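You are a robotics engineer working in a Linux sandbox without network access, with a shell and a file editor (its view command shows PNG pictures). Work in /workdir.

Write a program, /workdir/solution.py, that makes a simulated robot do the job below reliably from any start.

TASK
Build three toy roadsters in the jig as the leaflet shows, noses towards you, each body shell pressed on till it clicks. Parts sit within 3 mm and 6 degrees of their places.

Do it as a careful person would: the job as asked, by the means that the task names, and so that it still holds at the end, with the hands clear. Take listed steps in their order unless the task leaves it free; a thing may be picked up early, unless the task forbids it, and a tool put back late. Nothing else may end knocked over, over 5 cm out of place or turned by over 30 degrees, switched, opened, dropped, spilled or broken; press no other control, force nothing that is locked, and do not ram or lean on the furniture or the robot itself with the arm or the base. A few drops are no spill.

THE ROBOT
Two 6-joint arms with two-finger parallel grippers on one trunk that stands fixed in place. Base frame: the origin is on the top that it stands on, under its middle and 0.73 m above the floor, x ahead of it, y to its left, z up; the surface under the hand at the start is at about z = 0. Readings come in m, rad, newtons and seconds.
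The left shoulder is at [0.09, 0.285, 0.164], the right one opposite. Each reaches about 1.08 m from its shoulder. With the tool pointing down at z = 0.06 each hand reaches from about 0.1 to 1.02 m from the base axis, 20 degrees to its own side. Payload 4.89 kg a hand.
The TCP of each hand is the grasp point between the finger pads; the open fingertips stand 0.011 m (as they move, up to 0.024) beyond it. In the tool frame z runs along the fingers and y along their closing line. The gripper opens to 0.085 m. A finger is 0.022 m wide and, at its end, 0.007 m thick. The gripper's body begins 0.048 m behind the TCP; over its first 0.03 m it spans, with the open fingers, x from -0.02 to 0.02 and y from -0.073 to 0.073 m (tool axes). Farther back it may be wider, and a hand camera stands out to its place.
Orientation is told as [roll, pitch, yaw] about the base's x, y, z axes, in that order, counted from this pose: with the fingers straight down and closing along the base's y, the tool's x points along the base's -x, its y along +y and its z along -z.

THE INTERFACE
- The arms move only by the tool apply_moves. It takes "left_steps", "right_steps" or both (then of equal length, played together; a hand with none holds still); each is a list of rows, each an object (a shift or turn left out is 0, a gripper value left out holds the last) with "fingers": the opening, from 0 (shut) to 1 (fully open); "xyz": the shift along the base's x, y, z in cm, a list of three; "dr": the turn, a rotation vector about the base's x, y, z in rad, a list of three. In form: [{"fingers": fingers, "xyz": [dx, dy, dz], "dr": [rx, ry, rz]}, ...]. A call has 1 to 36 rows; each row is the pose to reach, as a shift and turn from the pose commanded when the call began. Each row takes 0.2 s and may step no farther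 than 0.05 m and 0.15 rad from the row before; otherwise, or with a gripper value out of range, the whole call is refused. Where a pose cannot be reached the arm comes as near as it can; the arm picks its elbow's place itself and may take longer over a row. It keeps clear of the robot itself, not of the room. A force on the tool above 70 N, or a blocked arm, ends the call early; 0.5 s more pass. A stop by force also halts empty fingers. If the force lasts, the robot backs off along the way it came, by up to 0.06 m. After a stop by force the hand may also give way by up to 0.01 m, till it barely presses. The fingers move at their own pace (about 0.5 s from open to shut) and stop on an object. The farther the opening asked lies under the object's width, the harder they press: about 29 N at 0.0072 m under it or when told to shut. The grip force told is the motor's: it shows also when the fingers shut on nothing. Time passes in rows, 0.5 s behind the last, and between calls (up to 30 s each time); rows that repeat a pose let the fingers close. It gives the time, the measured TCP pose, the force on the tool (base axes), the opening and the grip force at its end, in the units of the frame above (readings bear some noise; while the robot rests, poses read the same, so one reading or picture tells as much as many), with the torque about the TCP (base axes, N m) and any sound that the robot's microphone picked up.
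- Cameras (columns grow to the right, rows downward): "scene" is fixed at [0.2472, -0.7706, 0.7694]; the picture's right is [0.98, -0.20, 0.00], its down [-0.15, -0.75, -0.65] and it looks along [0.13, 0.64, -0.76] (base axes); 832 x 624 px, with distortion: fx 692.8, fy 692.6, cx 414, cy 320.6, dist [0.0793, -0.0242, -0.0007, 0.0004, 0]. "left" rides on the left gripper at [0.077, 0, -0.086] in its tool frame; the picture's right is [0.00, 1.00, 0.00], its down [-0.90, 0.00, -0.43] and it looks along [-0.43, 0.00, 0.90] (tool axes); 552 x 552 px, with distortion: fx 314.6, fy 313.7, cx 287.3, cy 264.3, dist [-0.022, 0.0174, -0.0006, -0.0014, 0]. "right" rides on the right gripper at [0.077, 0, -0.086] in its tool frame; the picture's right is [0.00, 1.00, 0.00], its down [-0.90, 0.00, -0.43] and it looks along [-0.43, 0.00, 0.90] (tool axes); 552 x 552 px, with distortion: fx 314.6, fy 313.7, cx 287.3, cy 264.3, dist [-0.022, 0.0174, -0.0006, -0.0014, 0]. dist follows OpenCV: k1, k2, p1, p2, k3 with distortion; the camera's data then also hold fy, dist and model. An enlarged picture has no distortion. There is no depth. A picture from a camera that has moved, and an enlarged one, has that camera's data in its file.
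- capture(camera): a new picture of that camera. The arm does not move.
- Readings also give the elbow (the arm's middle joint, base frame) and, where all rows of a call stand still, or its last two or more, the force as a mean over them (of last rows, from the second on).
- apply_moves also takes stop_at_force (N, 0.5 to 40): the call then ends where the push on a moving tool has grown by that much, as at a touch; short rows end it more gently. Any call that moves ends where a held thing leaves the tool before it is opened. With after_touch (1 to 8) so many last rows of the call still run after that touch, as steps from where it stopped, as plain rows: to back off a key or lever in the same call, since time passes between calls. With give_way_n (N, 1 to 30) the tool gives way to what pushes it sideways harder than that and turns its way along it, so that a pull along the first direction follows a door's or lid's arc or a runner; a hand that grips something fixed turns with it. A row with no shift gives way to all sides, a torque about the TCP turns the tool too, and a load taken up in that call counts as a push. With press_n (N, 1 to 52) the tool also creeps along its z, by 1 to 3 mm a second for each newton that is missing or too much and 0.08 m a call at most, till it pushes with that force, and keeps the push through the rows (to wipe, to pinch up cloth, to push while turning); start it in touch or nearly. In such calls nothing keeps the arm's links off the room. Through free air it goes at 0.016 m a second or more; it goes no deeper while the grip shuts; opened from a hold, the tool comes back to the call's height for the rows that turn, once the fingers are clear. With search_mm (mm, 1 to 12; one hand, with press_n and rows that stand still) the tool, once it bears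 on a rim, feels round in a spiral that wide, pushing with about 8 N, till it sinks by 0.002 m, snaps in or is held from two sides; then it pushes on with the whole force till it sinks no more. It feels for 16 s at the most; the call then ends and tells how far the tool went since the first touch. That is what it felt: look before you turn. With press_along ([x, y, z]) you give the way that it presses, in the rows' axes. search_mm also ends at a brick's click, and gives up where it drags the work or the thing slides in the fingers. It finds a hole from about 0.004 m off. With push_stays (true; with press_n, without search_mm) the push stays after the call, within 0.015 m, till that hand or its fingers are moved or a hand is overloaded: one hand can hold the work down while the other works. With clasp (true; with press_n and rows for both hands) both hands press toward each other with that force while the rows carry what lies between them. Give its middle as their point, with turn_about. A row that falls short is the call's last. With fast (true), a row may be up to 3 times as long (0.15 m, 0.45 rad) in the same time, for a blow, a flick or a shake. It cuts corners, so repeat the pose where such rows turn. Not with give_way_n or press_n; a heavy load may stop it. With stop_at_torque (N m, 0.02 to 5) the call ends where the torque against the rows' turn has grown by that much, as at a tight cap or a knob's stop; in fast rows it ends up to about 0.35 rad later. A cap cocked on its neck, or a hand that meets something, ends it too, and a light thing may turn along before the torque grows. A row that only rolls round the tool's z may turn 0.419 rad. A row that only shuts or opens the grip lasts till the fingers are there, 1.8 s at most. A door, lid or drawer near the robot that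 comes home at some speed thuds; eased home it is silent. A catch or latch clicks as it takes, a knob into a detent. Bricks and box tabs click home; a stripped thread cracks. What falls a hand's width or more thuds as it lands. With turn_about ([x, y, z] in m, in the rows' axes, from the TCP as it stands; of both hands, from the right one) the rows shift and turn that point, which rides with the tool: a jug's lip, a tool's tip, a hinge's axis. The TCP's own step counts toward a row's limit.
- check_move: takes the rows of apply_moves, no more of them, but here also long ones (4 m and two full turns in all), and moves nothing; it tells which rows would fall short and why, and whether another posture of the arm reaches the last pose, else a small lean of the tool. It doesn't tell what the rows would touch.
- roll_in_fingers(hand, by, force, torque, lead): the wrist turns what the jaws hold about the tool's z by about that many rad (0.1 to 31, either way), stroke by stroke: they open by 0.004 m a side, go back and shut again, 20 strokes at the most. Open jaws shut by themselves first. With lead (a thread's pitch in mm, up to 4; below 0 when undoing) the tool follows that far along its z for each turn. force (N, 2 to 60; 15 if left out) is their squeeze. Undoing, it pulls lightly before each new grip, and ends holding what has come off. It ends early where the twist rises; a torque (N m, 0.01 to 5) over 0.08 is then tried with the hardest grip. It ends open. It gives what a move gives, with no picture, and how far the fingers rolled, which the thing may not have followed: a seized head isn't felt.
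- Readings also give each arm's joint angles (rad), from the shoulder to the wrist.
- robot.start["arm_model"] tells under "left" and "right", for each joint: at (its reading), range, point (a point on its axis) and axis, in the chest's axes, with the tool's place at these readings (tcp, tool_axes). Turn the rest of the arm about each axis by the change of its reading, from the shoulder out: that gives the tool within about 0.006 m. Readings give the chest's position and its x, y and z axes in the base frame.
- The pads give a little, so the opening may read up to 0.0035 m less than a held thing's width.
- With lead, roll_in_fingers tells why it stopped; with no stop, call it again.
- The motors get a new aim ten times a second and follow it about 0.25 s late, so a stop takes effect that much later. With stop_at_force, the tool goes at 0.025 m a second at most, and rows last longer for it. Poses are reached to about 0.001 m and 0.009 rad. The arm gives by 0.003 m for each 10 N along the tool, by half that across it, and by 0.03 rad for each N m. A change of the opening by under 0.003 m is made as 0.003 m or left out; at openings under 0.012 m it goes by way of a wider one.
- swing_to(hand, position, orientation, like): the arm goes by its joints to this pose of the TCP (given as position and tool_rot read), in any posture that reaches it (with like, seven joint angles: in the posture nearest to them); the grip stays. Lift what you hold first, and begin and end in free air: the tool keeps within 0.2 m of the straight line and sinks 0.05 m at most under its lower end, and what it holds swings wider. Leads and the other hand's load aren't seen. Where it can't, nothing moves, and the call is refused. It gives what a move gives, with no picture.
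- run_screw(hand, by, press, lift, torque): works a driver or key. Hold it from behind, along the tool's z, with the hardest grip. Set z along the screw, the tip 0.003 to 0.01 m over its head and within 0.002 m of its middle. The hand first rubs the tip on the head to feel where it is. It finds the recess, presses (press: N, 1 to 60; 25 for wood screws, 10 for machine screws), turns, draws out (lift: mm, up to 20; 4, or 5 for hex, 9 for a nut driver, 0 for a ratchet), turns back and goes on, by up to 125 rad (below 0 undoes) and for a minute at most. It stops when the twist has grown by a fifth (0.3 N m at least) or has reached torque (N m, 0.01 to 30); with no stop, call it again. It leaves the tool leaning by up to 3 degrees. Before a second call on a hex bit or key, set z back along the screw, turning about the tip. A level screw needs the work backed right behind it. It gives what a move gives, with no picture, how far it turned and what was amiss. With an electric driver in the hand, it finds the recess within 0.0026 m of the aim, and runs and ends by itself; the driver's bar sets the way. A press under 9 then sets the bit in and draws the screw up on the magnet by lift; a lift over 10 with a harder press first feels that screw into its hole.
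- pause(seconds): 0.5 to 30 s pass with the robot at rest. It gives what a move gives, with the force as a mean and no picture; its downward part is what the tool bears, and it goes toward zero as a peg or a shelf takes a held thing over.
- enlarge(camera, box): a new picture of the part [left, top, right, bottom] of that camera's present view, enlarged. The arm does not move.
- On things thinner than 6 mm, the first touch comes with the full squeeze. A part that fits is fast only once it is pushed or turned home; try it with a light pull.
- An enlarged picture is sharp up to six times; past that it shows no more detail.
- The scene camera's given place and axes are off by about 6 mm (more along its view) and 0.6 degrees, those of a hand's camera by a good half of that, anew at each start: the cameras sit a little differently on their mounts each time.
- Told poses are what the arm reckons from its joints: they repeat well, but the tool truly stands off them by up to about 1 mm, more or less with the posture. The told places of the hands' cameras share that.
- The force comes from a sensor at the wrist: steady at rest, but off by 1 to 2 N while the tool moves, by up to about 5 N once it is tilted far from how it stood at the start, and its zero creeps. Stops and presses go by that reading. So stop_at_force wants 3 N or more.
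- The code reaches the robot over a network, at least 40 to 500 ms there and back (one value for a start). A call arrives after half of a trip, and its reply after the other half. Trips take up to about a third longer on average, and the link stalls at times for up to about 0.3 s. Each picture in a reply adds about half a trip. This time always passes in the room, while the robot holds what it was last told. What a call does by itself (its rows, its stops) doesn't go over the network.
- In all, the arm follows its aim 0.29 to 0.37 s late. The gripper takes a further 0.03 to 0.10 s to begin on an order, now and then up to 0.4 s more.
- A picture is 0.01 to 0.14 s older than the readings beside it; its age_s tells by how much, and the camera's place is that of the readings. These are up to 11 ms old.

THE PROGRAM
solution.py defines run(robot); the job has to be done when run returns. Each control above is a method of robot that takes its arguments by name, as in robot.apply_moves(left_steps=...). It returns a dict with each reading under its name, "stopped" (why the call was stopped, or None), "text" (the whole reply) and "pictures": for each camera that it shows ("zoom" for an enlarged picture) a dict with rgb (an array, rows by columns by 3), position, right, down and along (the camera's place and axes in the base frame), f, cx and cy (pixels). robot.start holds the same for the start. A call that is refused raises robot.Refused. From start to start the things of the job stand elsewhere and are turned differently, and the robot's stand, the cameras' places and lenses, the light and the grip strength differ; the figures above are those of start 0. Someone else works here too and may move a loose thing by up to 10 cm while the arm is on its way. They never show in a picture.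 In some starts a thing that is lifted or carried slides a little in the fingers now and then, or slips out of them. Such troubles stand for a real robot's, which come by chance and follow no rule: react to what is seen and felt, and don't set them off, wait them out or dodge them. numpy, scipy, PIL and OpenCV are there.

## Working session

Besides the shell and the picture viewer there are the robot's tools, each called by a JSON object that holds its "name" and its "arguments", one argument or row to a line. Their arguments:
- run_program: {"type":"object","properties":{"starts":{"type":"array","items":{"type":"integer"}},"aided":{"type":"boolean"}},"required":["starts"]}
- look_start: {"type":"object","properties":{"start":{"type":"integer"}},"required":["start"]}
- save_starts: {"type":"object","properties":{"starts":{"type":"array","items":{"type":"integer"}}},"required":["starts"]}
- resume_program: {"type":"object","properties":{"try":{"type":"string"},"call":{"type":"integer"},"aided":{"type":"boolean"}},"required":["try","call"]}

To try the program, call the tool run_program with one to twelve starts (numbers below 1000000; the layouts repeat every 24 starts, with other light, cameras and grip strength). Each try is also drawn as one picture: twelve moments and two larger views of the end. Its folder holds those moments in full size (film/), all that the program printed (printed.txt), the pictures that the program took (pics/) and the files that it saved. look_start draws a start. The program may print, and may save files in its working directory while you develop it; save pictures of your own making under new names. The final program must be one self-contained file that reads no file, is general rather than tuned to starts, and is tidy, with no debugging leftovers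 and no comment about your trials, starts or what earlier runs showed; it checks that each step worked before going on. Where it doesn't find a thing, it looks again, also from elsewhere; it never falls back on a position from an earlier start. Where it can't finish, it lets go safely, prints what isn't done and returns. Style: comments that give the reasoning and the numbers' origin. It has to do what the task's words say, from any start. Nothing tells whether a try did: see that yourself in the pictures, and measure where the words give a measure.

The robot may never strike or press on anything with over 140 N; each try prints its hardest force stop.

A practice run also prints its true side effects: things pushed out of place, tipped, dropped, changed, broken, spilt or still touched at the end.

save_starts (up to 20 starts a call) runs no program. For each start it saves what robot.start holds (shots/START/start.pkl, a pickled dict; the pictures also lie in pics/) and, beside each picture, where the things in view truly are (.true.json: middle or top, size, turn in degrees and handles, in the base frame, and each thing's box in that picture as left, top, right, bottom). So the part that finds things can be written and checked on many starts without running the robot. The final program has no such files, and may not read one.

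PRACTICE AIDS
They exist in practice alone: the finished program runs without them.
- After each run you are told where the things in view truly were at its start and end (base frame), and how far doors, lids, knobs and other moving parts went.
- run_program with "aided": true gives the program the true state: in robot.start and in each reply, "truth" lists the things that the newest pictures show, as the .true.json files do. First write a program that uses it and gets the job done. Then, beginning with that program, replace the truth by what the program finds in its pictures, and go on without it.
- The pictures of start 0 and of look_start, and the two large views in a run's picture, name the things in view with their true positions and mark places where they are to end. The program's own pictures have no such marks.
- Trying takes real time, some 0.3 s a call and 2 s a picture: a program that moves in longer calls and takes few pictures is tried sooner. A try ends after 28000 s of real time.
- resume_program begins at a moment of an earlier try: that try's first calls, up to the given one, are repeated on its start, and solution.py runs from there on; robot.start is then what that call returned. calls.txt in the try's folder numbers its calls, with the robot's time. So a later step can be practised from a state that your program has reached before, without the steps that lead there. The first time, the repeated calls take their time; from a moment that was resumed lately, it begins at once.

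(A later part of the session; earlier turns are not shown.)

```bash
cd /workdir; cat w/build.sh; cat w/src/00_head.py w/src/10_geometry.py w/src/20_models.py
```

```text
#!/bin/bash
cd /workdir
if [ "$1" = final ]; then cat w/src/*.py | grep -v '^ *note(' > solution.py; else cat w/src/*.py w/dev.py "$@" > solution.py; fi
python3 -c "import solution" && rm -rf __pycache__
"""Build three toy roadsters in the jig, noses towards the robot.

The leaflet's steps are taken in order: three chassis into the nests, six wheel axles into their
slots, three seat tubs, and three body shells, each pressed down until its click is heard.

Everything is found by fitting edge models to pictures from the hands' cameras, whose mounts are
first calibrated on the jig. Each part is seen from close by before it is gripped, again in the
fingers together with its seat, and once more after it has been let go. A part that has been moved
or has slipped is looked for anew; one that cannot be put in as it lies is first laid down upright.
"""

import collections
import functools
import itertools
import operator

import cv2
import numpy as np
from scipy.optimize import least_squares
from scipy.spatial import ConvexHull
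from scipy.spatial.distance import cdist
from scipy.spatial.transform import Rotation

MM = 1e-3
DEG = np.pi / 180


# ---------------------------------------------------------------- poses (4 x 4 matrices)

def shift(x=0.0, y=0.0, z=0.0):
    pose = np.eye(4)
    pose[:3, 3] = x, y, z
    return pose


def turn(x=0.0, y=0.0, z=0.0):
    """A pure rotation, given as a rotation vector."""
    pose = np.eye(4)
    pose[:3, :3] = cv2.Rodrigues(np.array([x, y, z], float))[0]
    return pose


def inverse(pose):
    return np.linalg.inv(pose)


def apply(pose, points):
    return np.asarray(points) @ pose[:3, :3].T + pose[:3, 3]


def nudge(x):
    """The pose that shifts by x[:3] and turns by x[3:]."""
    return shift(*x[:3]) @ turn(*x[3:])


def rotation_vector(pose):
    return Rotation.from_matrix(pose[:3, :3]).as_rotvec()


def heading(pose):
    """The turn about the vertical, read from the y axis, which a lean about y leaves alone."""
    return np.arctan2(-pose[0, 1], pose[1, 1])


def tilt(pose):
    """The angle between the pose's z axis and the vertical."""
    return np.arccos(np.clip(pose[2, 2], -1, 1))


def wrap(angle):
    return (angle + np.pi) % (2 * np.pi) - np.pi


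def unit(vectors):
    return vectors / (np.linalg.norm(vectors, axis=-1, keepdims=True) + 1e-12)


def grid(half_x, half_y, step):
    """Level shifts that cover a rectangle."""
    xs, ys = (np.arange(-round(half / step), round(half / step) + 1) * step for half in (half_x, half_y))
    return np.array([(x, y, 0.0) for x in xs for y in ys])


def turned(pose, angle):
    """The pose, turned about the vertical through its origin."""
    return shift(*pose[:3, 3]) @ turn(z=angle) @ shift(*-pose[:3, 3]) @ pose


# ---------------------------------------------------------------- shapes

def box(x0, x1, y0, y1, z0, z1):
    return prism("z", z0, z1, [(x0, y0), (x1, y0), (x1, y1), (x0, y1)])


def prism(axis, start, end, profile):
    """A convex profile (in the two other axes) drawn out along an axis."""
    return np.array([np.insert(np.array(profile, float), "xyz".index(axis), level, axis=1)
                     for level in (start, end)])


def circle(a, b, radius, corners=16):
    angles = np.arange(corners) * 2 * np.pi / corners
    return np.stack([a + radius * np.cos(angles), b + radius * np.sin(angles)], axis=1)


def mirrored(axes, *items):
    """The items together with their mirror images along each of the named axes."""
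    items = [np.array(item, float) for item in items]
    for axis in axes:
        items += [item * np.where(np.arange(3) == "xyz".index(axis), -1, 1) for item in items]
    return items


class Shape:
    """A thing as points along its edges, and as convex blocks that hide what is behind them.

    It is built from lofts (stacks of rings with equally many corners, mm) and from lines on its
    surface (corners in mm, and the way the surface faces there).
    """

    def __init__(self, lofts, lines=(), spacing=1.5, skin=0.15):
        edges, self.blocks = [], []
        for rings in lofts:
            edges.append(self._edges_of(rings))
            for pair in zip(rings, rings[1:]):
                planes = ConvexHull(np.concatenate(pair)).equations
                planes = planes[np.unique(planes.round(2), axis=0, return_index=True)[1]]
                # Blocks are a skin smaller than the thing, so they do not hide their own edges.
                self.blocks.append((planes[:, :3], (planes[:, 3] + skin) * MM))
        for corners, facing in lines:
            edges.append([(a, b, facing, (0, 0, 0)) for a, b in zip(corners, corners[1:])])
        self.edges = np.concatenate(edges)
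        a, b = self.edges[:, 0], self.edges[:, 1]
        lengths = np.linalg.norm(b - a, axis=1)
        counts = np.ceil(lengths / spacing).astype(int)
        self.edge_of = index = np.repeat(np.arange(len(a)), counts)
        self.share = np.concatenate([(np.arange(n) + 0.5) / n for n in counts if n])[:, None]
        self.points = (a[index] + self.share * (b - a)[index]) * MM
        self.tangents = unit(b - a)[index]
        self.weights = lengths[index] / counts[index] / spacing
        self.faces = self.edges[index, 2:]
        self.corners = np.concatenate([rings.reshape(-1, 3) for rings in lofts]) * MM
        self.middle = (self.corners.min(0) + self.corners.max(0)) / 2
        self.radius = np.linalg.norm(self.corners - self.middle, axis=1).max()

    @staticmethod
    def _edges_of(rings):
        """Each edge of a loft as its two ends and the normals of the two faces that meet there."""
        following = np.roll(rings, -1, axis=1)
        centres = rings.mean(1)
        sides = unit(np.cross(following[1:] - rings[:-1], rings[1:] - following[:-1]))
        sides *= np.sign(np.sum(sides * (rings[:-1] - centres[:-1, None])))
        caps = unit(np.cross(rings, following).sum(1)[[0, -1]])
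        caps *= np.sign(np.sum(caps * (centres[[0, -1]] - centres[[1, -2]]), axis=1))[:, None]
        caps = np.broadcast_to(caps[:, None], (2,) + rings.shape[1:])
        bands = np.concatenate([caps[:1], sides, caps[1:]])
        around = np.stack([rings, following, bands[:-1], bands[1:]], axis=2)
        along = np.stack([rings[:-1], rings[1:], sides, np.roll(sides, 1, axis=1)], axis=2)
        return np.concatenate([around.reshape(-1, 4, 3), along.reshape(-1, 4, 3)])

    def hides(self, eye, points):
        """For each point, whether a block lies between it and the eye (in the shape's frame)."""
        hidden = np.zeros(len(points), bool)
        for normals, offsets in self.blocks:
            height = points @ normals.T + offsets
            rise = normals @ eye + offsets - height + 1e-12
            crossing = -height / rise
            enters = np.where(rise < 0, crossing, 0.0).max(1)
            leaves = np.where(rise > 0, crossing, 1.0).min(1)
            hidden |= np.maximum(enters, 0.0) < np.minimum(leaves, 1.0)
        return hidden

    def outline(self, eye, at_most=5000):
        """The indices of the points that the eye sees on a contour or on a surface line."""
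        front = np.einsum("nfk,nk->nf", self.faces, eye - self.points) > 0
        index = np.flatnonzero(front[:, 0] != front[:, 1])
        index = index[::len(index) // at_most + 1]
        return index[~self.hides(eye, self.points[index])]

    def distance(self, points):
        """A lower bound of each point's distance from the shape; below zero inside it."""
        return np.min([(points @ normals.T + offsets).max(1) for normals, offsets in self.blocks], 0)


# ---------------------------------------------------------------- the things of the job
# Sizes are in mm, measured on the things. Each frame has x from nose to tail, z up, and its origin
# under the middle (for the axle: in the middle of its rod, which lies along y).

NEST_PITCH = 88     # from one nest of the jig to the next
BOARD_TOP = 6       # the jig's board
NEST_TOP = 14       # the pedestal that a chassis lies on
FLOOR = 2.8         # the chassis's floor, on which axles and tub lie
AXLE_X = 33         # the axle slots, either side of the middle
WHEEL_RADIUS = 9
ROD_RADIUS = 1.2
RACK_FLOOR = 4      # the bottom of the grooves in the axle rack
HOUSING = 90        # half the width of an arm's base where it overhangs the table


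def jig_shape():
    def stop(inner, outer):
        lead_in = np.sign(inner)
        return [(inner, BOARD_TOP), (outer, BOARD_TOP), (outer, 15.8), (inner + lead_in, 15.8),
                (inner, 14.5)]

    nest = [box(-49.9, 49.9, -11.8, 11.8, BOARD_TOP, NEST_TOP),
            prism("y", -10, 10, stop(51.6, 57.5)), prism("y", -10, 10, stop(-53.6, -59.5)),
            *mirrored("y", prism("x", -12, 12, stop(18.5, 23)))]
    screws = [prism("z", BOARD_TOP, 7, circle(x, 126.2, 3.8, 12)) for x in (-50.3, 59.9)]
    return Shape([box(-79.3, 69.4, -134.3, 134.3, 0, BOARD_TOP), *mirrored("y", *screws),
                  *[block + [0, k * NEST_PITCH, 0] for k in (-1, 0, 1) for block in nest]],
                 spacing=2.5)


def chassis_shape():
    plate = [(50.9, -14.7), (50.9, 14.7), (-43.2, 14.7), (-50.9, 8.8), (-50.9, -8.8), (-43.2, -14.7)]
    rib = [(1.8, FLOOR), (6, FLOOR), (6, 9.8), (5.2, 10.8), (3.4, 10.8), (1.8, 8.8)]
    ribs = [prism("y", -12.9, 12.9, [(AXLE_X + side * x, z) for x, z in rib]) for side in (-1, 1)]
    post = prism("z", FLOOR, 13.6, circle(44.5, 0, 3.4, 12))
    sill = box(-21.9, 21.9, 14.8, 18, 0, 9.7)
    bumper = box(-52.3, -50.4, -6.6, 6.6, FLOOR, 4.8)
    return Shape([prism("z", 0, FLOOR, plate), *mirrored("x", *ribs, post), *mirrored("y", sill),
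                  bumper])


def axle_shape():
    wheel = [np.insert(circle(0, 0, radius, 20), 1, y, axis=1)
             for y, radius in ((15.9, 8.2), (16.85, WHEEL_RADIUS), (22.1, WHEEL_RADIUS), (22.9, 8.15))]
    return Shape([*mirrored("y", wheel), prism("y", -15.9, 15.9, circle(0, 0, ROD_RADIUS, 8))])


def tub_shape():
    tab = box(24.4, 38.5, -7, 7, 8.1, 9.6)
    backrest = box(12.1, 16.1, 1.7, 12, 17.7, 25.1)
    dashboard = box(-13.4, -9.8, -12.7, 12.7, 17.7, 20.1)
    return Shape([box(-26.3, 26.3, -14, 14, 0, 8.4), box(-13.8, 16.5, -13.5, 13.5, 8.4, 17.7),
                  *mirrored("x", tab), *mirrored("y", backrest), dashboard])


@functools.cache
def shell_shape(squeeze=1.0):
    """The hollow shell gives in a grip: all of it narrows, by the factor `squeeze`."""
    stations = [  # x, half width, height
        (-56.65, 15.25, 13.8), (-53.85, 17.45, 14.95), (-50.35, 19.4, 16.55), (-43, 21.95, 18.1),
        (-33, 22.25, 19.5), (-18, 21.35, 20.45), (0, 20.95, 20.4), (18, 21.45, 20.8), (33, 22.25, 21.5),
        (46, 21.9, 20.35), (54.15, 20, 18.85), (56.05, 15.9, 16.1)]
    half = [(1.02, 0), (1, 0.44), (0.97, 0.85), (0.94, 0.92), (0.45, 0.998)]
    section = half + [(0, 1)] + [(-y, z) for y, z in reversed(half)]
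    body = np.array([[(x, width * y, height * z) for y, z in section] for x, width, height in stations])
    screen = prism("y", -15.8, 15.8, [(-19.85, 20.3), (-18.35, 20.3), (-15.15, 28.5), (-16.65, 28.2)])
    stripe = [(-56.5, 0, 14.25), (-56.5, 3.05, 14.25), (-50.35, 3.05, 16.9), (-43, 3.05, 18.45),
              (-33, 3.05, 19.8), (-21, 3.05, 20.6)]
    cockpit = [(-15, 14.9, 20.2), (18.45, 14.9, 20.7), (18.45, 0, 21.1)]
    arch = [(x, 22.45, z) for x, z in circle(AXLE_X, 2.15, 10.5)[:9]]
    lines = [(line, (0, 0, 1)) for line in mirrored("y", stripe, cockpit)]
    lines += [(line, (0, np.sign(line[0, 1]), 0)) for line in mirrored("xy", arch)]
    scale = (1, squeeze, 1)
    return Shape([body * scale, screen * scale], [(line * scale, facing) for line, facing in lines],
                 skin=0.5)


def leaflet_shape(margin=0.0):
    """An A3 card that leans back on a prop; the origin is the middle of its front edge.

    White card is faint on a grey table, so the outlines of the pictures printed on it count too.
    They are given across the card and up its slope.
    """
    prints = [[(-57, 29), (-194, 29), (-194, 107), (-57, 107), (-57, 29)],
              [(66, 105), (94, 70), (-17, 36), (-43, 77)], [(198, 52), (124, 30), (106, 59)]]
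    prints += [[(y, 189), (y - 72, 168), (y - 90, 195)] for y in (95, -4, -103)]
    prints += [[(y, 45), (y, 100), (y - 22.5, 100), (y - 22.5, 45)] for y in (-70, -114.5, -159.5)]
    slope = unit(np.array([137, 0, 264]))
    lines = [([up * slope + (0, y, 0) for y, up in line], np.cross(slope, (0, 1, 0))) for line in prints]
    return Shape([prism("y", -210, 210, [(0, 0), (193, 0), (137, 264)])], lines, spacing=5,
                 skin=0.15 - margin)


def stand_shape():
    """The foot, the clamp and the mast that stand between the two arms, with a little to spare."""
    return Shape([prism("z", 0, 60, circle(0, 0, 60, 12)), box(-130, 65, -35, 35, 0, 120),
                  box(-250, 10, -25, 25, 0, 800)], spacing=50)


def pedestal_shape():
    """The column that an arm turns on."""
    return Shape([prism("z", 0, 25, circle(0, 0, 78)), prism("z", 0, 230, circle(0, 0, 64))],
                 spacing=50)


def housing_shape():
    """The room that an arm's base takes up above its foot; measured by touch."""
    return Shape([box(-HOUSING, HOUSING, -HOUSING, HOUSING, 32, 230)], spacing=50)


def tip_reach(gap):
    """How far the fingertips stand beyond the TCP; measured by touching the table at these gaps."""
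    return np.interp(gap / MM, (0, 28, 36, 46, 60, 70, 85), (24.3, 23.8, 23.3, 21.8, 19, 16.2, 11.2)) * MM


@functools.cache
def hand_shape(gap_mm):
    """Pads, finger links and palm in the tool frame, at an opening in whole mm."""
    y, tip = gap_mm / 2, tip_reach(gap_mm * MM) / MM
    pad = box(-11, 11, y, y + 7.5, tip - 38, tip)
    bracket = prism("x", -9, 9, [(y + 7, tip - 12), (y + 12, tip - 18), (y + 16, tip - 38),
                                 (y + 7, tip - 38)])
    links = prism("x", -20, 20, [(y + 2, tip - 38), (y + 18, tip - 38), (y + 34, tip - 58),
                                 (max(y + 30, 66), -80), (2, -80), (2, -52)])
    return Shape(mirrored("y", pad, bracket, links), spacing=4, skin=-0.8)


class Thing:
    """A shape at a pose in the base frame; a part of a roadster also has its kind."""

    def __init__(self, shape, pose, kind=None):
        self.shape, self.pose, self.kind = shape, pose, kind
        self.merit = 0.0    # how well it matched the picture that it was found in

    @property
    def middle(self):
        return apply(self.pose, self.shape.middle)

    @property
    def corners(self):
        return apply(self.pose, self.shape.corners)

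    @property
    def bottom(self):
        return self.corners[:, 2].min()

    @property
    def points(self):
        return apply(self.pose, self.shape.points[::3])

    def at(self, pose):
        return Thing(self.shape, pose, self.kind)

    def distance(self, points):
        return self.shape.distance(apply(inverse(self.pose), points))

    def hides(self, eye, points):
        back = inverse(self.pose)
        return self.shape.hides(apply(back, eye), apply(back, points))


class Pinch:
    """Where a part can be gripped, given in mm and degrees.

    The frame's origin is the point that the fingertips reach, its y the closing line, and the hand
    comes down its z. A part on its back is best taken at a slant, to be turned end over end. A snug
    pinch has a finger in the shell's cockpit, where it can neither lean nor go aside.
    """

    def __init__(self, width, tips, yaw=0, roll=0, snug=False):
        self.width, self.snug = width * MM, snug
        self.slant = 58 * DEG if roll == 180 else 0.0
        self.frame = shift(*np.multiply(tips, MM)) @ turn(z=yaw * DEG) @ turn(x=roll * DEG)


class Kind:
    """A kind of part, and how it is gripped and put in. Lengths are given in mm."""

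    def __init__(self, name, shape, seats, entry, bears, pinches):
        self.name, self.shape = name, shape
        self.seats = [shift(x * MM, 0, z * MM) for x, z in seats]   # on the chassis; its own: the nest
        self.entry = entry * MM     # from this far above its seat, it still touches nothing
        self.bears = bears * MM     # if it bears higher above its seat than this, it is on a rim
        # The first is for putting it in. The others get it out of a tight place, or right it.
        self.pinches = pinches

    def at(self, pose):
        return Thing(self.shape, pose, self)


def from_either_side(width, x, y, z):
    return [Pinch(width, (x, side * y, z), roll=-90 * side) for side in (1, -1)]


JIG, LEAFLET = jig_shape(), leaflet_shape()
# In the first pinch the tips stay over 1 mm clear of what stands beside the part: the jig's side
# stops (chassis), the ridges of the rack (axle), the chassis's sills (tub).
CHASSIS = Kind("chassis", chassis_shape(), [(0, NEST_TOP)], entry=5, bears=1, pinches=[
    Pinch(36, (0, 0, 3.2)), Pinch(36, (0, 0, 8), roll=180), *from_either_side(10, 0, 6, 5),
    *[Pinch(20.9, (x, 0, 4.5), yaw=90) for x in (37.4, -37.4)]])
AXLE = Kind("wheel axle", axle_shape(), [(x, FLOOR + ROD_RADIUS) for x in (AXLE_X, -AXLE_X)],
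            entry=11, bears=4, pinches=[
    Pinch(45.8, (0, 0, -4.5)), *from_either_side(18, 0, 13, 0),
    *[Pinch(18, (0, y, -4), yaw=90) for y in (19.4, -19.4)]])
TUB = Kind("seat tub", tub_shape(), [(0, FLOOR)], entry=11, bears=2, pinches=[
    Pinch(27, (0, 0, 9)), Pinch(28, (0, 0, 9), roll=180), *from_either_side(25.4, 8, 3, 12.6),
    Pinch(30.3, (1.35, 0, 11), yaw=90), *[Pinch(28, (x, 0, 2)) for x in (18, -18)]])
SHELL = Kind("body shell", shell_shape(), [(0, 2)], entry=29, bears=3.5, pinches=[
    Pinch(43.6, (0, 0, 4)), Pinch(43.6, (0, 0, 13), roll=180), *from_either_side(20.3, 2, 10, 10.2),
    Pinch(37.6, (37.3, 0, 8), yaw=90, snug=True), *[Pinch(6.1, (2, y, 13), snug=True) for y in (18, -18)],
    *[Pinch(3, (0, y, 10), roll=180) for y in (20, -20)], *[Pinch(44.5, (x, 0, 4)) for x in (38, -38)]])
KINDS = CHASSIS, AXLE, TUB, SHELL   # in the leaflet's order
```

```bash
cd /workdir; cat w/src/30_vision.py w/src/40_arm.py
```

```text
# ---------------------------------------------------------------- seeing
# Things are found by their edges, not by their shade: glare can make the black chassis as bright
# as the table, and shadow can make the tub as dark.

EDGE_FLOOR = 1.5    # grey levels per pixel; a camera's grain stays below this after smoothing
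TILE = 0.12
TABLE_TILES = grid(0.36, 0.72, TILE) + (0.33, 0, 0)
IN_PLACE = np.zeros((1, 3))    # the shifts of a sweep that does not shift
MERIT = operator.attrgetter("merit")


def edge_field(image, blur):
    """Per pixel, the squared colour gradient as a vector at twice its angle.

    Doubling the angle makes dark-to-light and light-to-dark alike, so an edge's strength across a
    given normal is a dot product with `doubled(normal)`.
    """
    image = cv2.GaussianBlur(image, (0, 0), blur)
    gx, gy = (cv2.Sobel(image, -1, dx, 1 - dx, scale=1 / 8) for dx in (1, 0))
    return np.dstack([(gx * gx - gy * gy).mean(2), (2 * gx * gy).mean(2)])


def doubled(normals):
    x, y = normals.T
    return np.stack([x * x - y * y, 2 * x * y], axis=1).astype(np.float32)


def balanced(normals, weights):
    """Weights that sum to 1 and give all directions an equal say.

    A long part's sides match wherever it is along them; its few cross edges must count as much.
    """
    moments = normals.T @ (normals * weights[:, None]) / weights.sum() + 0.02 * np.eye(2)
    weights = weights * np.einsum("ni,ij,nj->n", normals, np.linalg.inv(moments), normals)
    return weights / weights.sum()


def sample(image, pixels):
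    return cv2.remap(image, pixels.astype(np.float32), None, cv2.INTER_LINEAR)


class View:
    """An enlarged (so undistorted) picture from a hand's camera, and where it was taken from."""

    def __init__(self, picture, hand, mount):
        self.rgb = picture["rgb"]
        self.f, self.centre = picture["f"], np.array([picture["cx"], picture["cy"]], np.float32)
        self.hand = hand
        self.camera = hand.pose @ mount
        self.eye = self.camera[:3, 3]
        self.ground = self.eye - self.camera[:3, 2] * self.eye[2] / self.camera[2, 2]
        # The square root lifts the faint edges within dark parts.
        self.image = np.sqrt(self.rgb.astype(np.float32) * 255)
        self.field = edge_field(self.image, 0.9)
        self.explained = []     # pixels on the edges of known things, which count less in sweeps

    def pixels(self, seen):
        """Where points that are given in the camera's frame appear."""
        return self.centre + self.f * seen[..., :2] / np.maximum(seen[..., 2:], 0.01)

    def project(self, points):
        return self.pixels(apply(inverse(self.camera), points))

    def normals(self, points, tangents):
        along = unit(self.project(points + 1e-4 * tangents) - self.project(points))
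        return along[:, ::-1] * [1, -1]

    def scale(self, point):
        """Pixels per metre at that point."""
        return self.f / max((point - self.eye) @ self.camera[:3, 2], 0.05)

    def shows(self, points, screens=()):
        """Which points are within the picture and behind neither the hand nor any of the screens."""
        pixels = self.project(points)
        shown = ((pixels > 3) & (pixels < np.array(self.rgb.shape[1::-1]) - 4)).all(1)
        for screen in (self.hand, *screens):
            shown[shown] = ~screen.hides(self.eye, points[shown])
        return shown

    def outline(self, things, screens=()):
        """Points, tangents and weights of the contours of the things that should be in sight."""
        found = []
        for thing in things:
            shape = thing.shape
            index = shape.outline(apply(inverse(thing.pose), self.eye))
            others = [other for other in (*things, *screens) if other is not thing]
            index = index[self.shows(apply(thing.pose, shape.points[index]), others)]
            found.append((apply(thing.pose, shape.points[index]),
                          shape.tangents[index] @ thing.pose[:3, :3].T, shape.weights[index]))
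        return [np.concatenate(column) for column in zip(*found)]

    def share(self, thing, screens=()):
        """How much of the thing's contour is in sight."""
        whole = thing.shape.outline(apply(inverse(thing.pose), self.eye))
        return len(self.outline([thing], screens)[0]) / max(len(whole), 1)

    def nearest_edges(self, points, tangents, reach):
        """For each contour point: its normal, and the offset (px) and strength of an edge along it."""
        normals = self.normals(points, tangents)
        span = max(3, int(reach * self.scale(points.mean(0))))
        steps = np.arange(-span, span + 1)
        across = sample(self.field, self.project(points)[:, None] + steps[:, None] * normals[:, None])
        profile = np.sqrt(np.maximum(np.einsum("nsk,nk->ns", across, doubled(normals)), 0))
        before, here, after = profile[:, :-2], profile[:, 1:-1], profile[:, 2:]
        peaks = np.where((here > before) & (here >= after) & (here > EDGE_FLOOR), here, 0)
        best = np.arange(len(points)), (peaks * np.exp(-1.5 * (steps[1:-1] / span) ** 2)).argmax(1)
        vertex = 0.5 * (before - after)[best] / np.minimum((before - 2 * here + after)[best], -1e-6)
        return normals, steps[1:-1][best[1]] + np.clip(vertex, -1, 1), peaks[best]

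    def backing(self, points, tangents, weights, least=20):
        """The share of a contour that lies on an edge of the picture, to 0.3 mm or a pixel.

        Fewer than `least` points could do so by chance, and count for nothing.
        """
        if weights.sum() < least:
            return 0.0
        normals, offsets, strengths = self.nearest_edges(points, tangents, 0.7 * MM)
        near = np.exp(-0.5 * (offsets / max(0.9, 0.3 * MM * self.scale(points.mean(0)))) ** 2)
        return np.average(near * np.minimum(strengths / (2 * EDGE_FLOOR), 1),
                          weights=balanced(normals, weights))

    def support(self, things, screens=()):
        return self.backing(*self.outline(things, screens))

    def transparency(self, thing, others):
        """How well the picture shows those contours of the others that the thing ought to hide."""
        contour = self.outline(others)
        hidden = thing.hides(self.eye, contour[0])
        return self.backing(*(column[hidden] for column in contour))

    def coarse_field(self, point, step):
        """An edge field in which all edges count alike and are about a step wide, and its zoom."""
        size = self.image.shape[1]
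        zoom = round(size * min(1.0, 2.5 / (step * self.scale(point)))) / size
        small = cv2.resize(self.image, None, fx=zoom, fy=zoom, interpolation=cv2.INTER_AREA)
        field = edge_field(small, 0.7)
        field /= np.linalg.norm(field, axis=2, keepdims=True) + (3 * EDGE_FLOOR) ** 2
        weights = np.ones_like(field)
        for pixel in self.explained:
            cv2.circle(weights, np.round(pixel * zoom).astype(int).tolist(), 1, (0.4, 0.4), -1)
        return cv2.GaussianBlur(field * weights, (0, 0), 0.7), zoom


def spread(x, y, z, roll, pitch, yaw):
    """How far a pose may be off, in mm and degrees."""
    return np.array([x * MM, y * MM, z * MM, roll * DEG, pitch * DEG, yaw * DEG])


def align(views, things, frame, doubt, reaches, screens=()):
    """The rigid motion that lays the things' contours on the edges in the views.

    `doubt` is the motion's expected size along and about the axes of `frame`. Edges are sought
    within each of the `reaches` (mm) in turn; far ones count less, so clutter does not pull.
    """
    x = np.zeros(6)

    def motion(x):
        return frame @ nudge(x) @ inverse(frame)

    for reach in reaches:
        moved = [thing.at(motion(x) @ thing.pose) for thing in things]
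        probes = [motion(x + 1e-5 * axis) @ inverse(motion(x)) for axis in np.eye(6)]
        hessian, gradient = np.diag(doubt ** -2.0), -x / doubt ** 2
        for view in views:
            points, tangents, weights = view.outline(moved, screens)
            if len(points) < 10:
                continue
            normals, offsets, strengths = view.nearest_edges(points, tangents, reach * MM)
            pixels = view.project(points)
            slopes = np.stack([((view.project(apply(probe, points)) - pixels) * normals).sum(1) / 1e-5
                               for probe in probes], axis=1)
            noise = max(0.6, 0.4 * reach * MM * view.scale(points.mean(0)))
            weights = weights * np.minimum(strengths / (4 * EDGE_FLOOR), 1) / (noise ** 2 + offsets ** 2)
            # Neighbouring points err alike: about six of them are worth one measurement.
            hessian += slopes.T @ (slopes * weights[:, None]) / 6
            gradient += slopes.T @ (weights * offsets) / 6
        x += np.linalg.solve(hessian, gradient)
    return motion(x)


def sweep(view, shape, poses, shifts, step, screens=()):
    """How well the shape matches at each of the poses (rows), moved by each shift (columns)."""
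    field, zoom = view.coarse_field(poses[0][:3, 3], step)
    moves = (shifts @ view.camera[:3, :3]).astype(np.float32)[:, None]
    scores = np.zeros((len(poses), len(shifts)))
    for row, pose in zip(scores, poses):
        index = shape.outline(apply(inverse(pose), view.eye), at_most=160)
        for screen in screens:
            index = index[~screen.hides(view.eye, apply(pose, shape.points[index]))]
        if len(index) < 10:
            continue
        points = apply(pose, shape.points[index])
        normals = view.normals(points, shape.tangents[index] @ pose[:3, :3].T)
        pixels = view.pixels(apply(inverse(view.camera), points).astype(np.float32) + moves)
        weights = balanced(normals, shape.weights[index])[:, None]
        met = sample(field, (pixels + 0.5) * zoom - 0.5)
        row[:] = met.reshape(len(shifts), -1) @ (doubled(normals) * weights).astype(np.float32).ravel()
    return scores


def best_matches(views, shape, poses, shifts, step, count, screens=()):
    """The (score, pose) of the best few matches of a sweep that are not the same match again."""
    scores = np.mean([sweep(view, shape, poses, shifts, step, screens) for view in views], axis=0)
    matches = []
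    for flat in np.argsort(-scores, axis=None)[:60 * count]:
        row, column = np.unravel_index(flat, scores.shape)
        pose = shift(*shifts[column]) @ poses[row]
        if all(np.linalg.norm(apply(pose - other, shape.corners), axis=1).max() > 3 * step
               for _, other in matches):
            matches.append((scores[row, column], pose))
            if len(matches) == count:
                break
    return matches


def best_fit(views, thing, poses, shifts, step, doubt, screens=(), count=4, frame=None):
    """The thing where it fits best: the best matches of a sweep, each aligned, judged by support.

    The doubt is given in the thing's own frame, unless there is another.
    """
    fits = []
    for _, pose in best_matches(views, thing.shape, poses, shifts, step, count, screens):
        reaches = np.geomspace(1.5 * step / MM, 0.6, 7)
        motion = align(views, [thing.at(pose)], pose if frame is None else frame, doubt, reaches, screens)
        fit = thing.at(motion @ pose)
        fit.merit = np.mean([view.support([fit], screens) for view in views])
        fits.append(fit)
    return max(fits, key=MERIT)


def scan(view, shape, poses, step, screens, count, tiles=TABLE_TILES):
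    """Matches of the shape, in any of the poses about the origin, wherever the view shows the tiles.

    Within a tile, the same edges of the shape are its contour.
    """
    field, zoom = view.coarse_field(view.ground, step)
    width = shape.radius / 4 * view.scale(view.ground) * zoom
    busy = cv2.GaussianBlur(np.linalg.norm(field, axis=2), (0, 0), width)
    matches = []
    for centre in tiles:
        shifts = grid(TILE / 2, TILE / 2, step)
        shifts = shifts[view.shows(centre + shifts, screens)]
        if len(shifts):
            # Bare table has next to no edges, and is not worth the time.
            shifts = shifts[sample(busy, view.project(centre + shifts)[None] * zoom)[0] > 0.06]
        if len(shifts):
            matches += best_matches([view], shape, [shift(*centre) @ pose for pose in poses], shifts,
                                    step, count)
    return sorted(matches, key=lambda match: -match[0])


# ---------------------------------------------------------------- the arms

TOOL_DOWN = np.diag([-1.0, 1.0, -1.0, 1.0])
WIDE_OPEN = 0.085
# Link lengths from robot.start["arm_model"]: upper arm, forearm, the wrist's offset to the side and
# ahead, and wrist to TCP; then the last joint's range, less 0.1 rad.
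UPPER_ARM, FOREARM, WRIST_ASIDE, WRIST_AHEAD, TOOL_LENGTH = 0.425, 0.392, 0.134, 0.1, 0.242
ROLL_LIMIT = 2.95
WRIST_RADIUS, SHOULDER_RADIUS = 0.06, 0.085     # check_move keeps their middles 0.14 apart
# Balls (x, y, z, radius in the tool frame) round palm, camera and wrist; then the knuckles.
BODY_BALLS = np.array([(0, 0, -0.11, 0.045), (0.08, 0, -0.098, 0.035), (0, 0, -0.17, 0.05),
                       (0, 0, -TOOL_LENGTH, WRIST_RADIUS)])
HAND_BALLS = np.array([*BODY_BALLS, (0, 0.047, -0.055, 0.026), (0, -0.047, -0.055, 0.026)])
ROW_SHIFT, ROW_TURN, ROWS_PER_CALL = 0.045, 0.14, 36    # just inside the limits of apply_moves
CARRY_SHIFT = 0.025     # a part is carried at 0.125 m/s

Posture = collections.namedtuple("Posture", "yaw balls shoulder")


class Trouble(Exception):
    """A step did not work, but may do so another time."""


class Impasse(Exception):
    """The job cannot go on."""


def tool_pose(position, yaw=0.0, lean=0.0):
    """Fingers down, turned by yaw and leant about their closing line; lean > 0 lifts the camera."""
    return shift(*position) @ turn(z=yaw) @ turn(y=lean) @ TOOL_DOWN


def backed(pose, distance):
    """The tool, drawn as nearly upward as it can go without a pad moving toward what it straddles."""
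    closing = pose[:3, 1]
    return shift(*distance * unit((0, 0, 1) - closing[2] * closing)) @ pose


def difference(pose, origin):
    """The shift and the rotation vector, in base axes, that lead from origin to pose."""
    return np.concatenate([pose[:3, 3] - origin[:3, 3], rotation_vector(pose @ inverse(origin))])


def displaced(pose, change):
    """The inverse of `difference`."""
    return shift(*pose[:3, 3] + change[:3]) @ turn(*change[3:]) @ shift(*-pose[:3, 3]) @ pose


class Arm:
    """One arm with its gripper and camera."""

    def __init__(self, robot, name):
        self.robot, self.name = robot, name
        self.base = np.add(robot.start["chest position"], robot.start["arm_model"][name]["point"][0])
        self.side = np.sign(self.base[1])
        self.read(robot.start)
        self.aim = self.pose
        self.trail = []     # the stops on its last way across the table
        self.load = None    # the part in the fingers, with its pose in the tool frame
        self.width = 0.0    # of the load, where it is gripped
        self.clicks = 0     # how many have been heard
        self.lens = robot.start["pictures"][name]
        # The told mount looks 25.5 degrees inwards; the true one is found by `calibrate`.
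        self.told_mount = shift(0.077, 0, -0.086) @ turn(y=-25.5 * DEG) @ turn(z=90 * DEG)
        self.mount = self.told_mount
        # Folded beside the stand, with the shoulder turned away from the parts.
        self.rest = tool_pose((-0.05, 0.2 * self.side, 0.38), -1.5 * self.side)

    def read(self, reply):
        self.reply = reply
        self.pose = shift(*reply[self.name + "_position"])
        self.pose[:3, :3] = Rotation.from_euler("xyz", reply[self.name + "_tool_rot"]).as_matrix()
        self.pose = self.pose @ TOOL_DOWN
        self.gap = reply[self.name + "_finger_gap"]

    @property
    def resting(self):
        return np.allclose(self.pose, self.rest, atol=0.03)

    def carried(self, pose):
        """The load in the base frame, with the tool at that pose."""
        return self.load.at(pose @ self.load.pose)

    def posture(self, pose):
        """The arm at a tool pose, elbow up, or None if out of reach.

        Gives the hand's yaw as the joints wind it, balls round hand and wrist, and the shoulder.
        """
        down = pose[:3, 2]
        wrist = pose[:3, 3] - TOOL_LENGTH * down - self.base
        radius = np.hypot(*wrist[:2])
        if radius < WRIST_ASIDE + 0.02:
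            return None
        swing = np.arctan2(wrist[1], wrist[0]) + self.side * np.arcsin(WRIST_ASIDE / radius)
        across = np.array([-np.sin(swing), np.cos(swing), 0.0])
        ahead = unit(np.cross(down, across))
        roll = np.arctan2(np.cross(ahead, pose[:3, 0]) @ down, -ahead @ pose[:3, 0])
        shoulder = -self.side * WRIST_ASIDE * across
        joint = wrist - WRIST_AHEAD * ahead
        stretch = np.linalg.norm(joint - shoulder)
        if abs(roll) > ROLL_LIMIT or stretch > UPPER_ARM + FOREARM - 0.008:
            return None
        balls = np.vstack([np.column_stack([apply(pose, HAND_BALLS[:, :3]), HAND_BALLS[:, 3]]),
                           (*self.base + joint, WRIST_RADIUS),
                           (*self.base + joint - shoulder, WRIST_RADIUS)])
        yaw = swing + roll + wrap(heading(pose) - swing - roll)
        return Posture(yaw, balls, self.base + shoulder)

    def line(self, start, end, pace=ROW_SHIFT):
        """Rows along a straight line, turning the way round that the last joint allows."""
        ends = [self.posture(pose) for pose in (start, end)]
        yaws = [heading(start), heading(start) + wrap(heading(end) - heading(start))]
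        if all(ends):
            yaws = [posture.yaw for posture in ends]
        a, b = (np.concatenate([pose[:3, 3], [yaw], rotation_vector(turn(z=-yaw) @ pose @ TOOL_DOWN)])
                for pose, yaw in zip((start, end), yaws))
        rows = int(max(np.linalg.norm((b - a)[:3]) / pace, np.linalg.norm((b - a)[3:]) / ROW_TURN)) + 1
        return [shift(*x[:3]) @ turn(z=x[3]) @ turn(*x[4:]) @ TOOL_DOWN
                for x in np.linspace(a, b, rows + 1)[1:]]

    def way(self, *stops, pace=None):
        """Rows through the stops; each is held for a row, or the lagging arm would cut the corner."""
        pace = pace or (CARRY_SHIFT if self.load else ROW_SHIFT)
        rows, start = [], self.aim
        for stop in stops:
            if stop is stops[-1] or not np.allclose(stop, start, atol=1e-3):
                rows += self.line(start, stop, pace) + [stop]
                start = stop
        return rows

    def steps(self, poses, gap=None):
        changes = [difference(pose, self.aim) for pose in poses]
        for before, change in zip(changes, changes[1:]):
            # Past half a turn a rotation vector flips over, which would read as a jump.
            if np.linalg.norm(change[3:] - before[3:]) > np.pi:
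                change[3:] -= 2 * np.pi * unit(change[3:])
        fingers = {} if gap is None else {"fingers": float(np.clip(gap / WIDE_OPEN, 0.0, 1.0))}
        return {self.name + "_steps": [{"xyz": (100 * change[:3]).tolist(), "dr": change[3:].tolist(),
                                        **fingers} for change in changes]}

    def reaches(self, poses):
        """Whether the robot itself finds that it can follow these rows."""
        picked = poses[::-1][::len(poses) // ROWS_PER_CALL + 1][::-1]
        try:
            return "fall short" not in self.robot.check_move(**self.steps(picked))["text"]
        except self.robot.Refused:
            return False

    def follow(self, poses, gap=None, **options):
        """Play the rows; gives why they were stopped, or None."""
        for first in range(0, len(poses), ROWS_PER_CALL):
            rows = poses[first:first + ROWS_PER_CALL]
            try:
                self.read(self.robot.apply_moves(**self.steps(rows, gap), **options))
            except self.robot.Refused as refusal:
                raise Trouble(f"a move was refused: {refusal}") from refusal
            # Rows count from the commanded pose, which is not told. The arm settles within 0.5 mm
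            # and 0.005 rad of it, so only a greater miss shows that the command itself has changed.
            miss = difference(self.pose, rows[-1])
            changed = np.abs(miss) > [0.8 * MM] * 3 + [0.01] * 3
            self.aim = displaced(rows[-1], np.where(changed, miss, 0.2 * miss))
            note("stop", None, [], self.name, self.reply["stopped"], self.gap / MM, six(self.pose @ TOOL_DOWN)) if self.reply["stopped"] and "as much as was asked" not in self.reply["stopped"] else 0
            note("heard", None, [], self.reply["heard"]) if self.reply.get("heard") else 0
            self.clicks += "snap" in str(self.reply.get("heard"))
            if self.load and ("left the tool" in str(self.reply["stopped"]) or not self.holds):
                lost, self.load = self.load, None
                raise Trouble(f"the {lost.kind.name} slipped out of the fingers")
            if self.reply["stopped"]:
                break
        return self.reply["stopped"]

    def move(self, *stops, gap=None):
        if self.follow(self.way(*stops), gap):
            raise Trouble(f"the {self.name} arm was {self.reply['stopped']}")

    def feel(self, goal, force, pace=2 * MM):
        """Go slowly to the goal; gives whether a touch of that force ended the move."""
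        return bool(self.follow(self.way(goal, pace=pace), stop_at_force=force))

    def set_gap(self, gap):
        self.follow([self.aim] * 3, gap)

    @property
    def holds(self):
        """The pads give by up to 3.5 mm; empty fingers go on to the opening asked for."""
        return -5 * MM < self.gap - self.width < 3 * MM

    def grip(self, width):
        """The fingers press their hardest from 7.2 mm under a thing's width."""
        self.width = width
        self.set_gap(width - 8 * MM)

    def release(self, gap=None):
        """Let go and back away. Opening by 8 mm is enough, and too little to touch a neighbour."""
        self.load = None
        self.set_gap(gap or max(self.width, self.gap) + 8 * MM)
        self.move(backed(self.aim, 0.05))

    def look(self, points=None):
        """A view of the whole picture, or one that is enlarged to just hold the points."""
        size = self.lens["rgb"].shape[0]
        box = [0, 0, size, size]
        if points is not None:
            seen = apply(inverse(self.pose @ self.mount), points)
            pixels = self.lens["f"] * seen[:, :2] / np.maximum(seen[:, 2:], 0.02)
            pixels = np.clip(pixels + (self.lens["cx"], self.lens["cy"]), 0, size)
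            # A sixth of the picture is the smallest box that still gains detail.
            side = int(np.clip(np.ptp(pixels, axis=0).max() + 20, size / 6, size))
            corner = np.clip((pixels.min(0) + pixels.max(0) - side) / 2, 0, size - side).astype(int)
            box = [*corner.tolist(), *(corner + side).tolist()]
        picture = self.robot.enlarge(camera=self.name, box=box)["pictures"]["zoom"]
        # The camera's axes are told with more digits than the tool's angles.
        axes = np.column_stack([picture["right"], picture["down"], picture["along"]])
        tool = self.pose.copy()
        tool[:3, :3] = Rotation.from_matrix(axes @ self.told_mount[:3, :3].T).as_matrix()
        return View(picture, Thing(hand_shape(round(self.gap / MM)), tool), self.mount)
```

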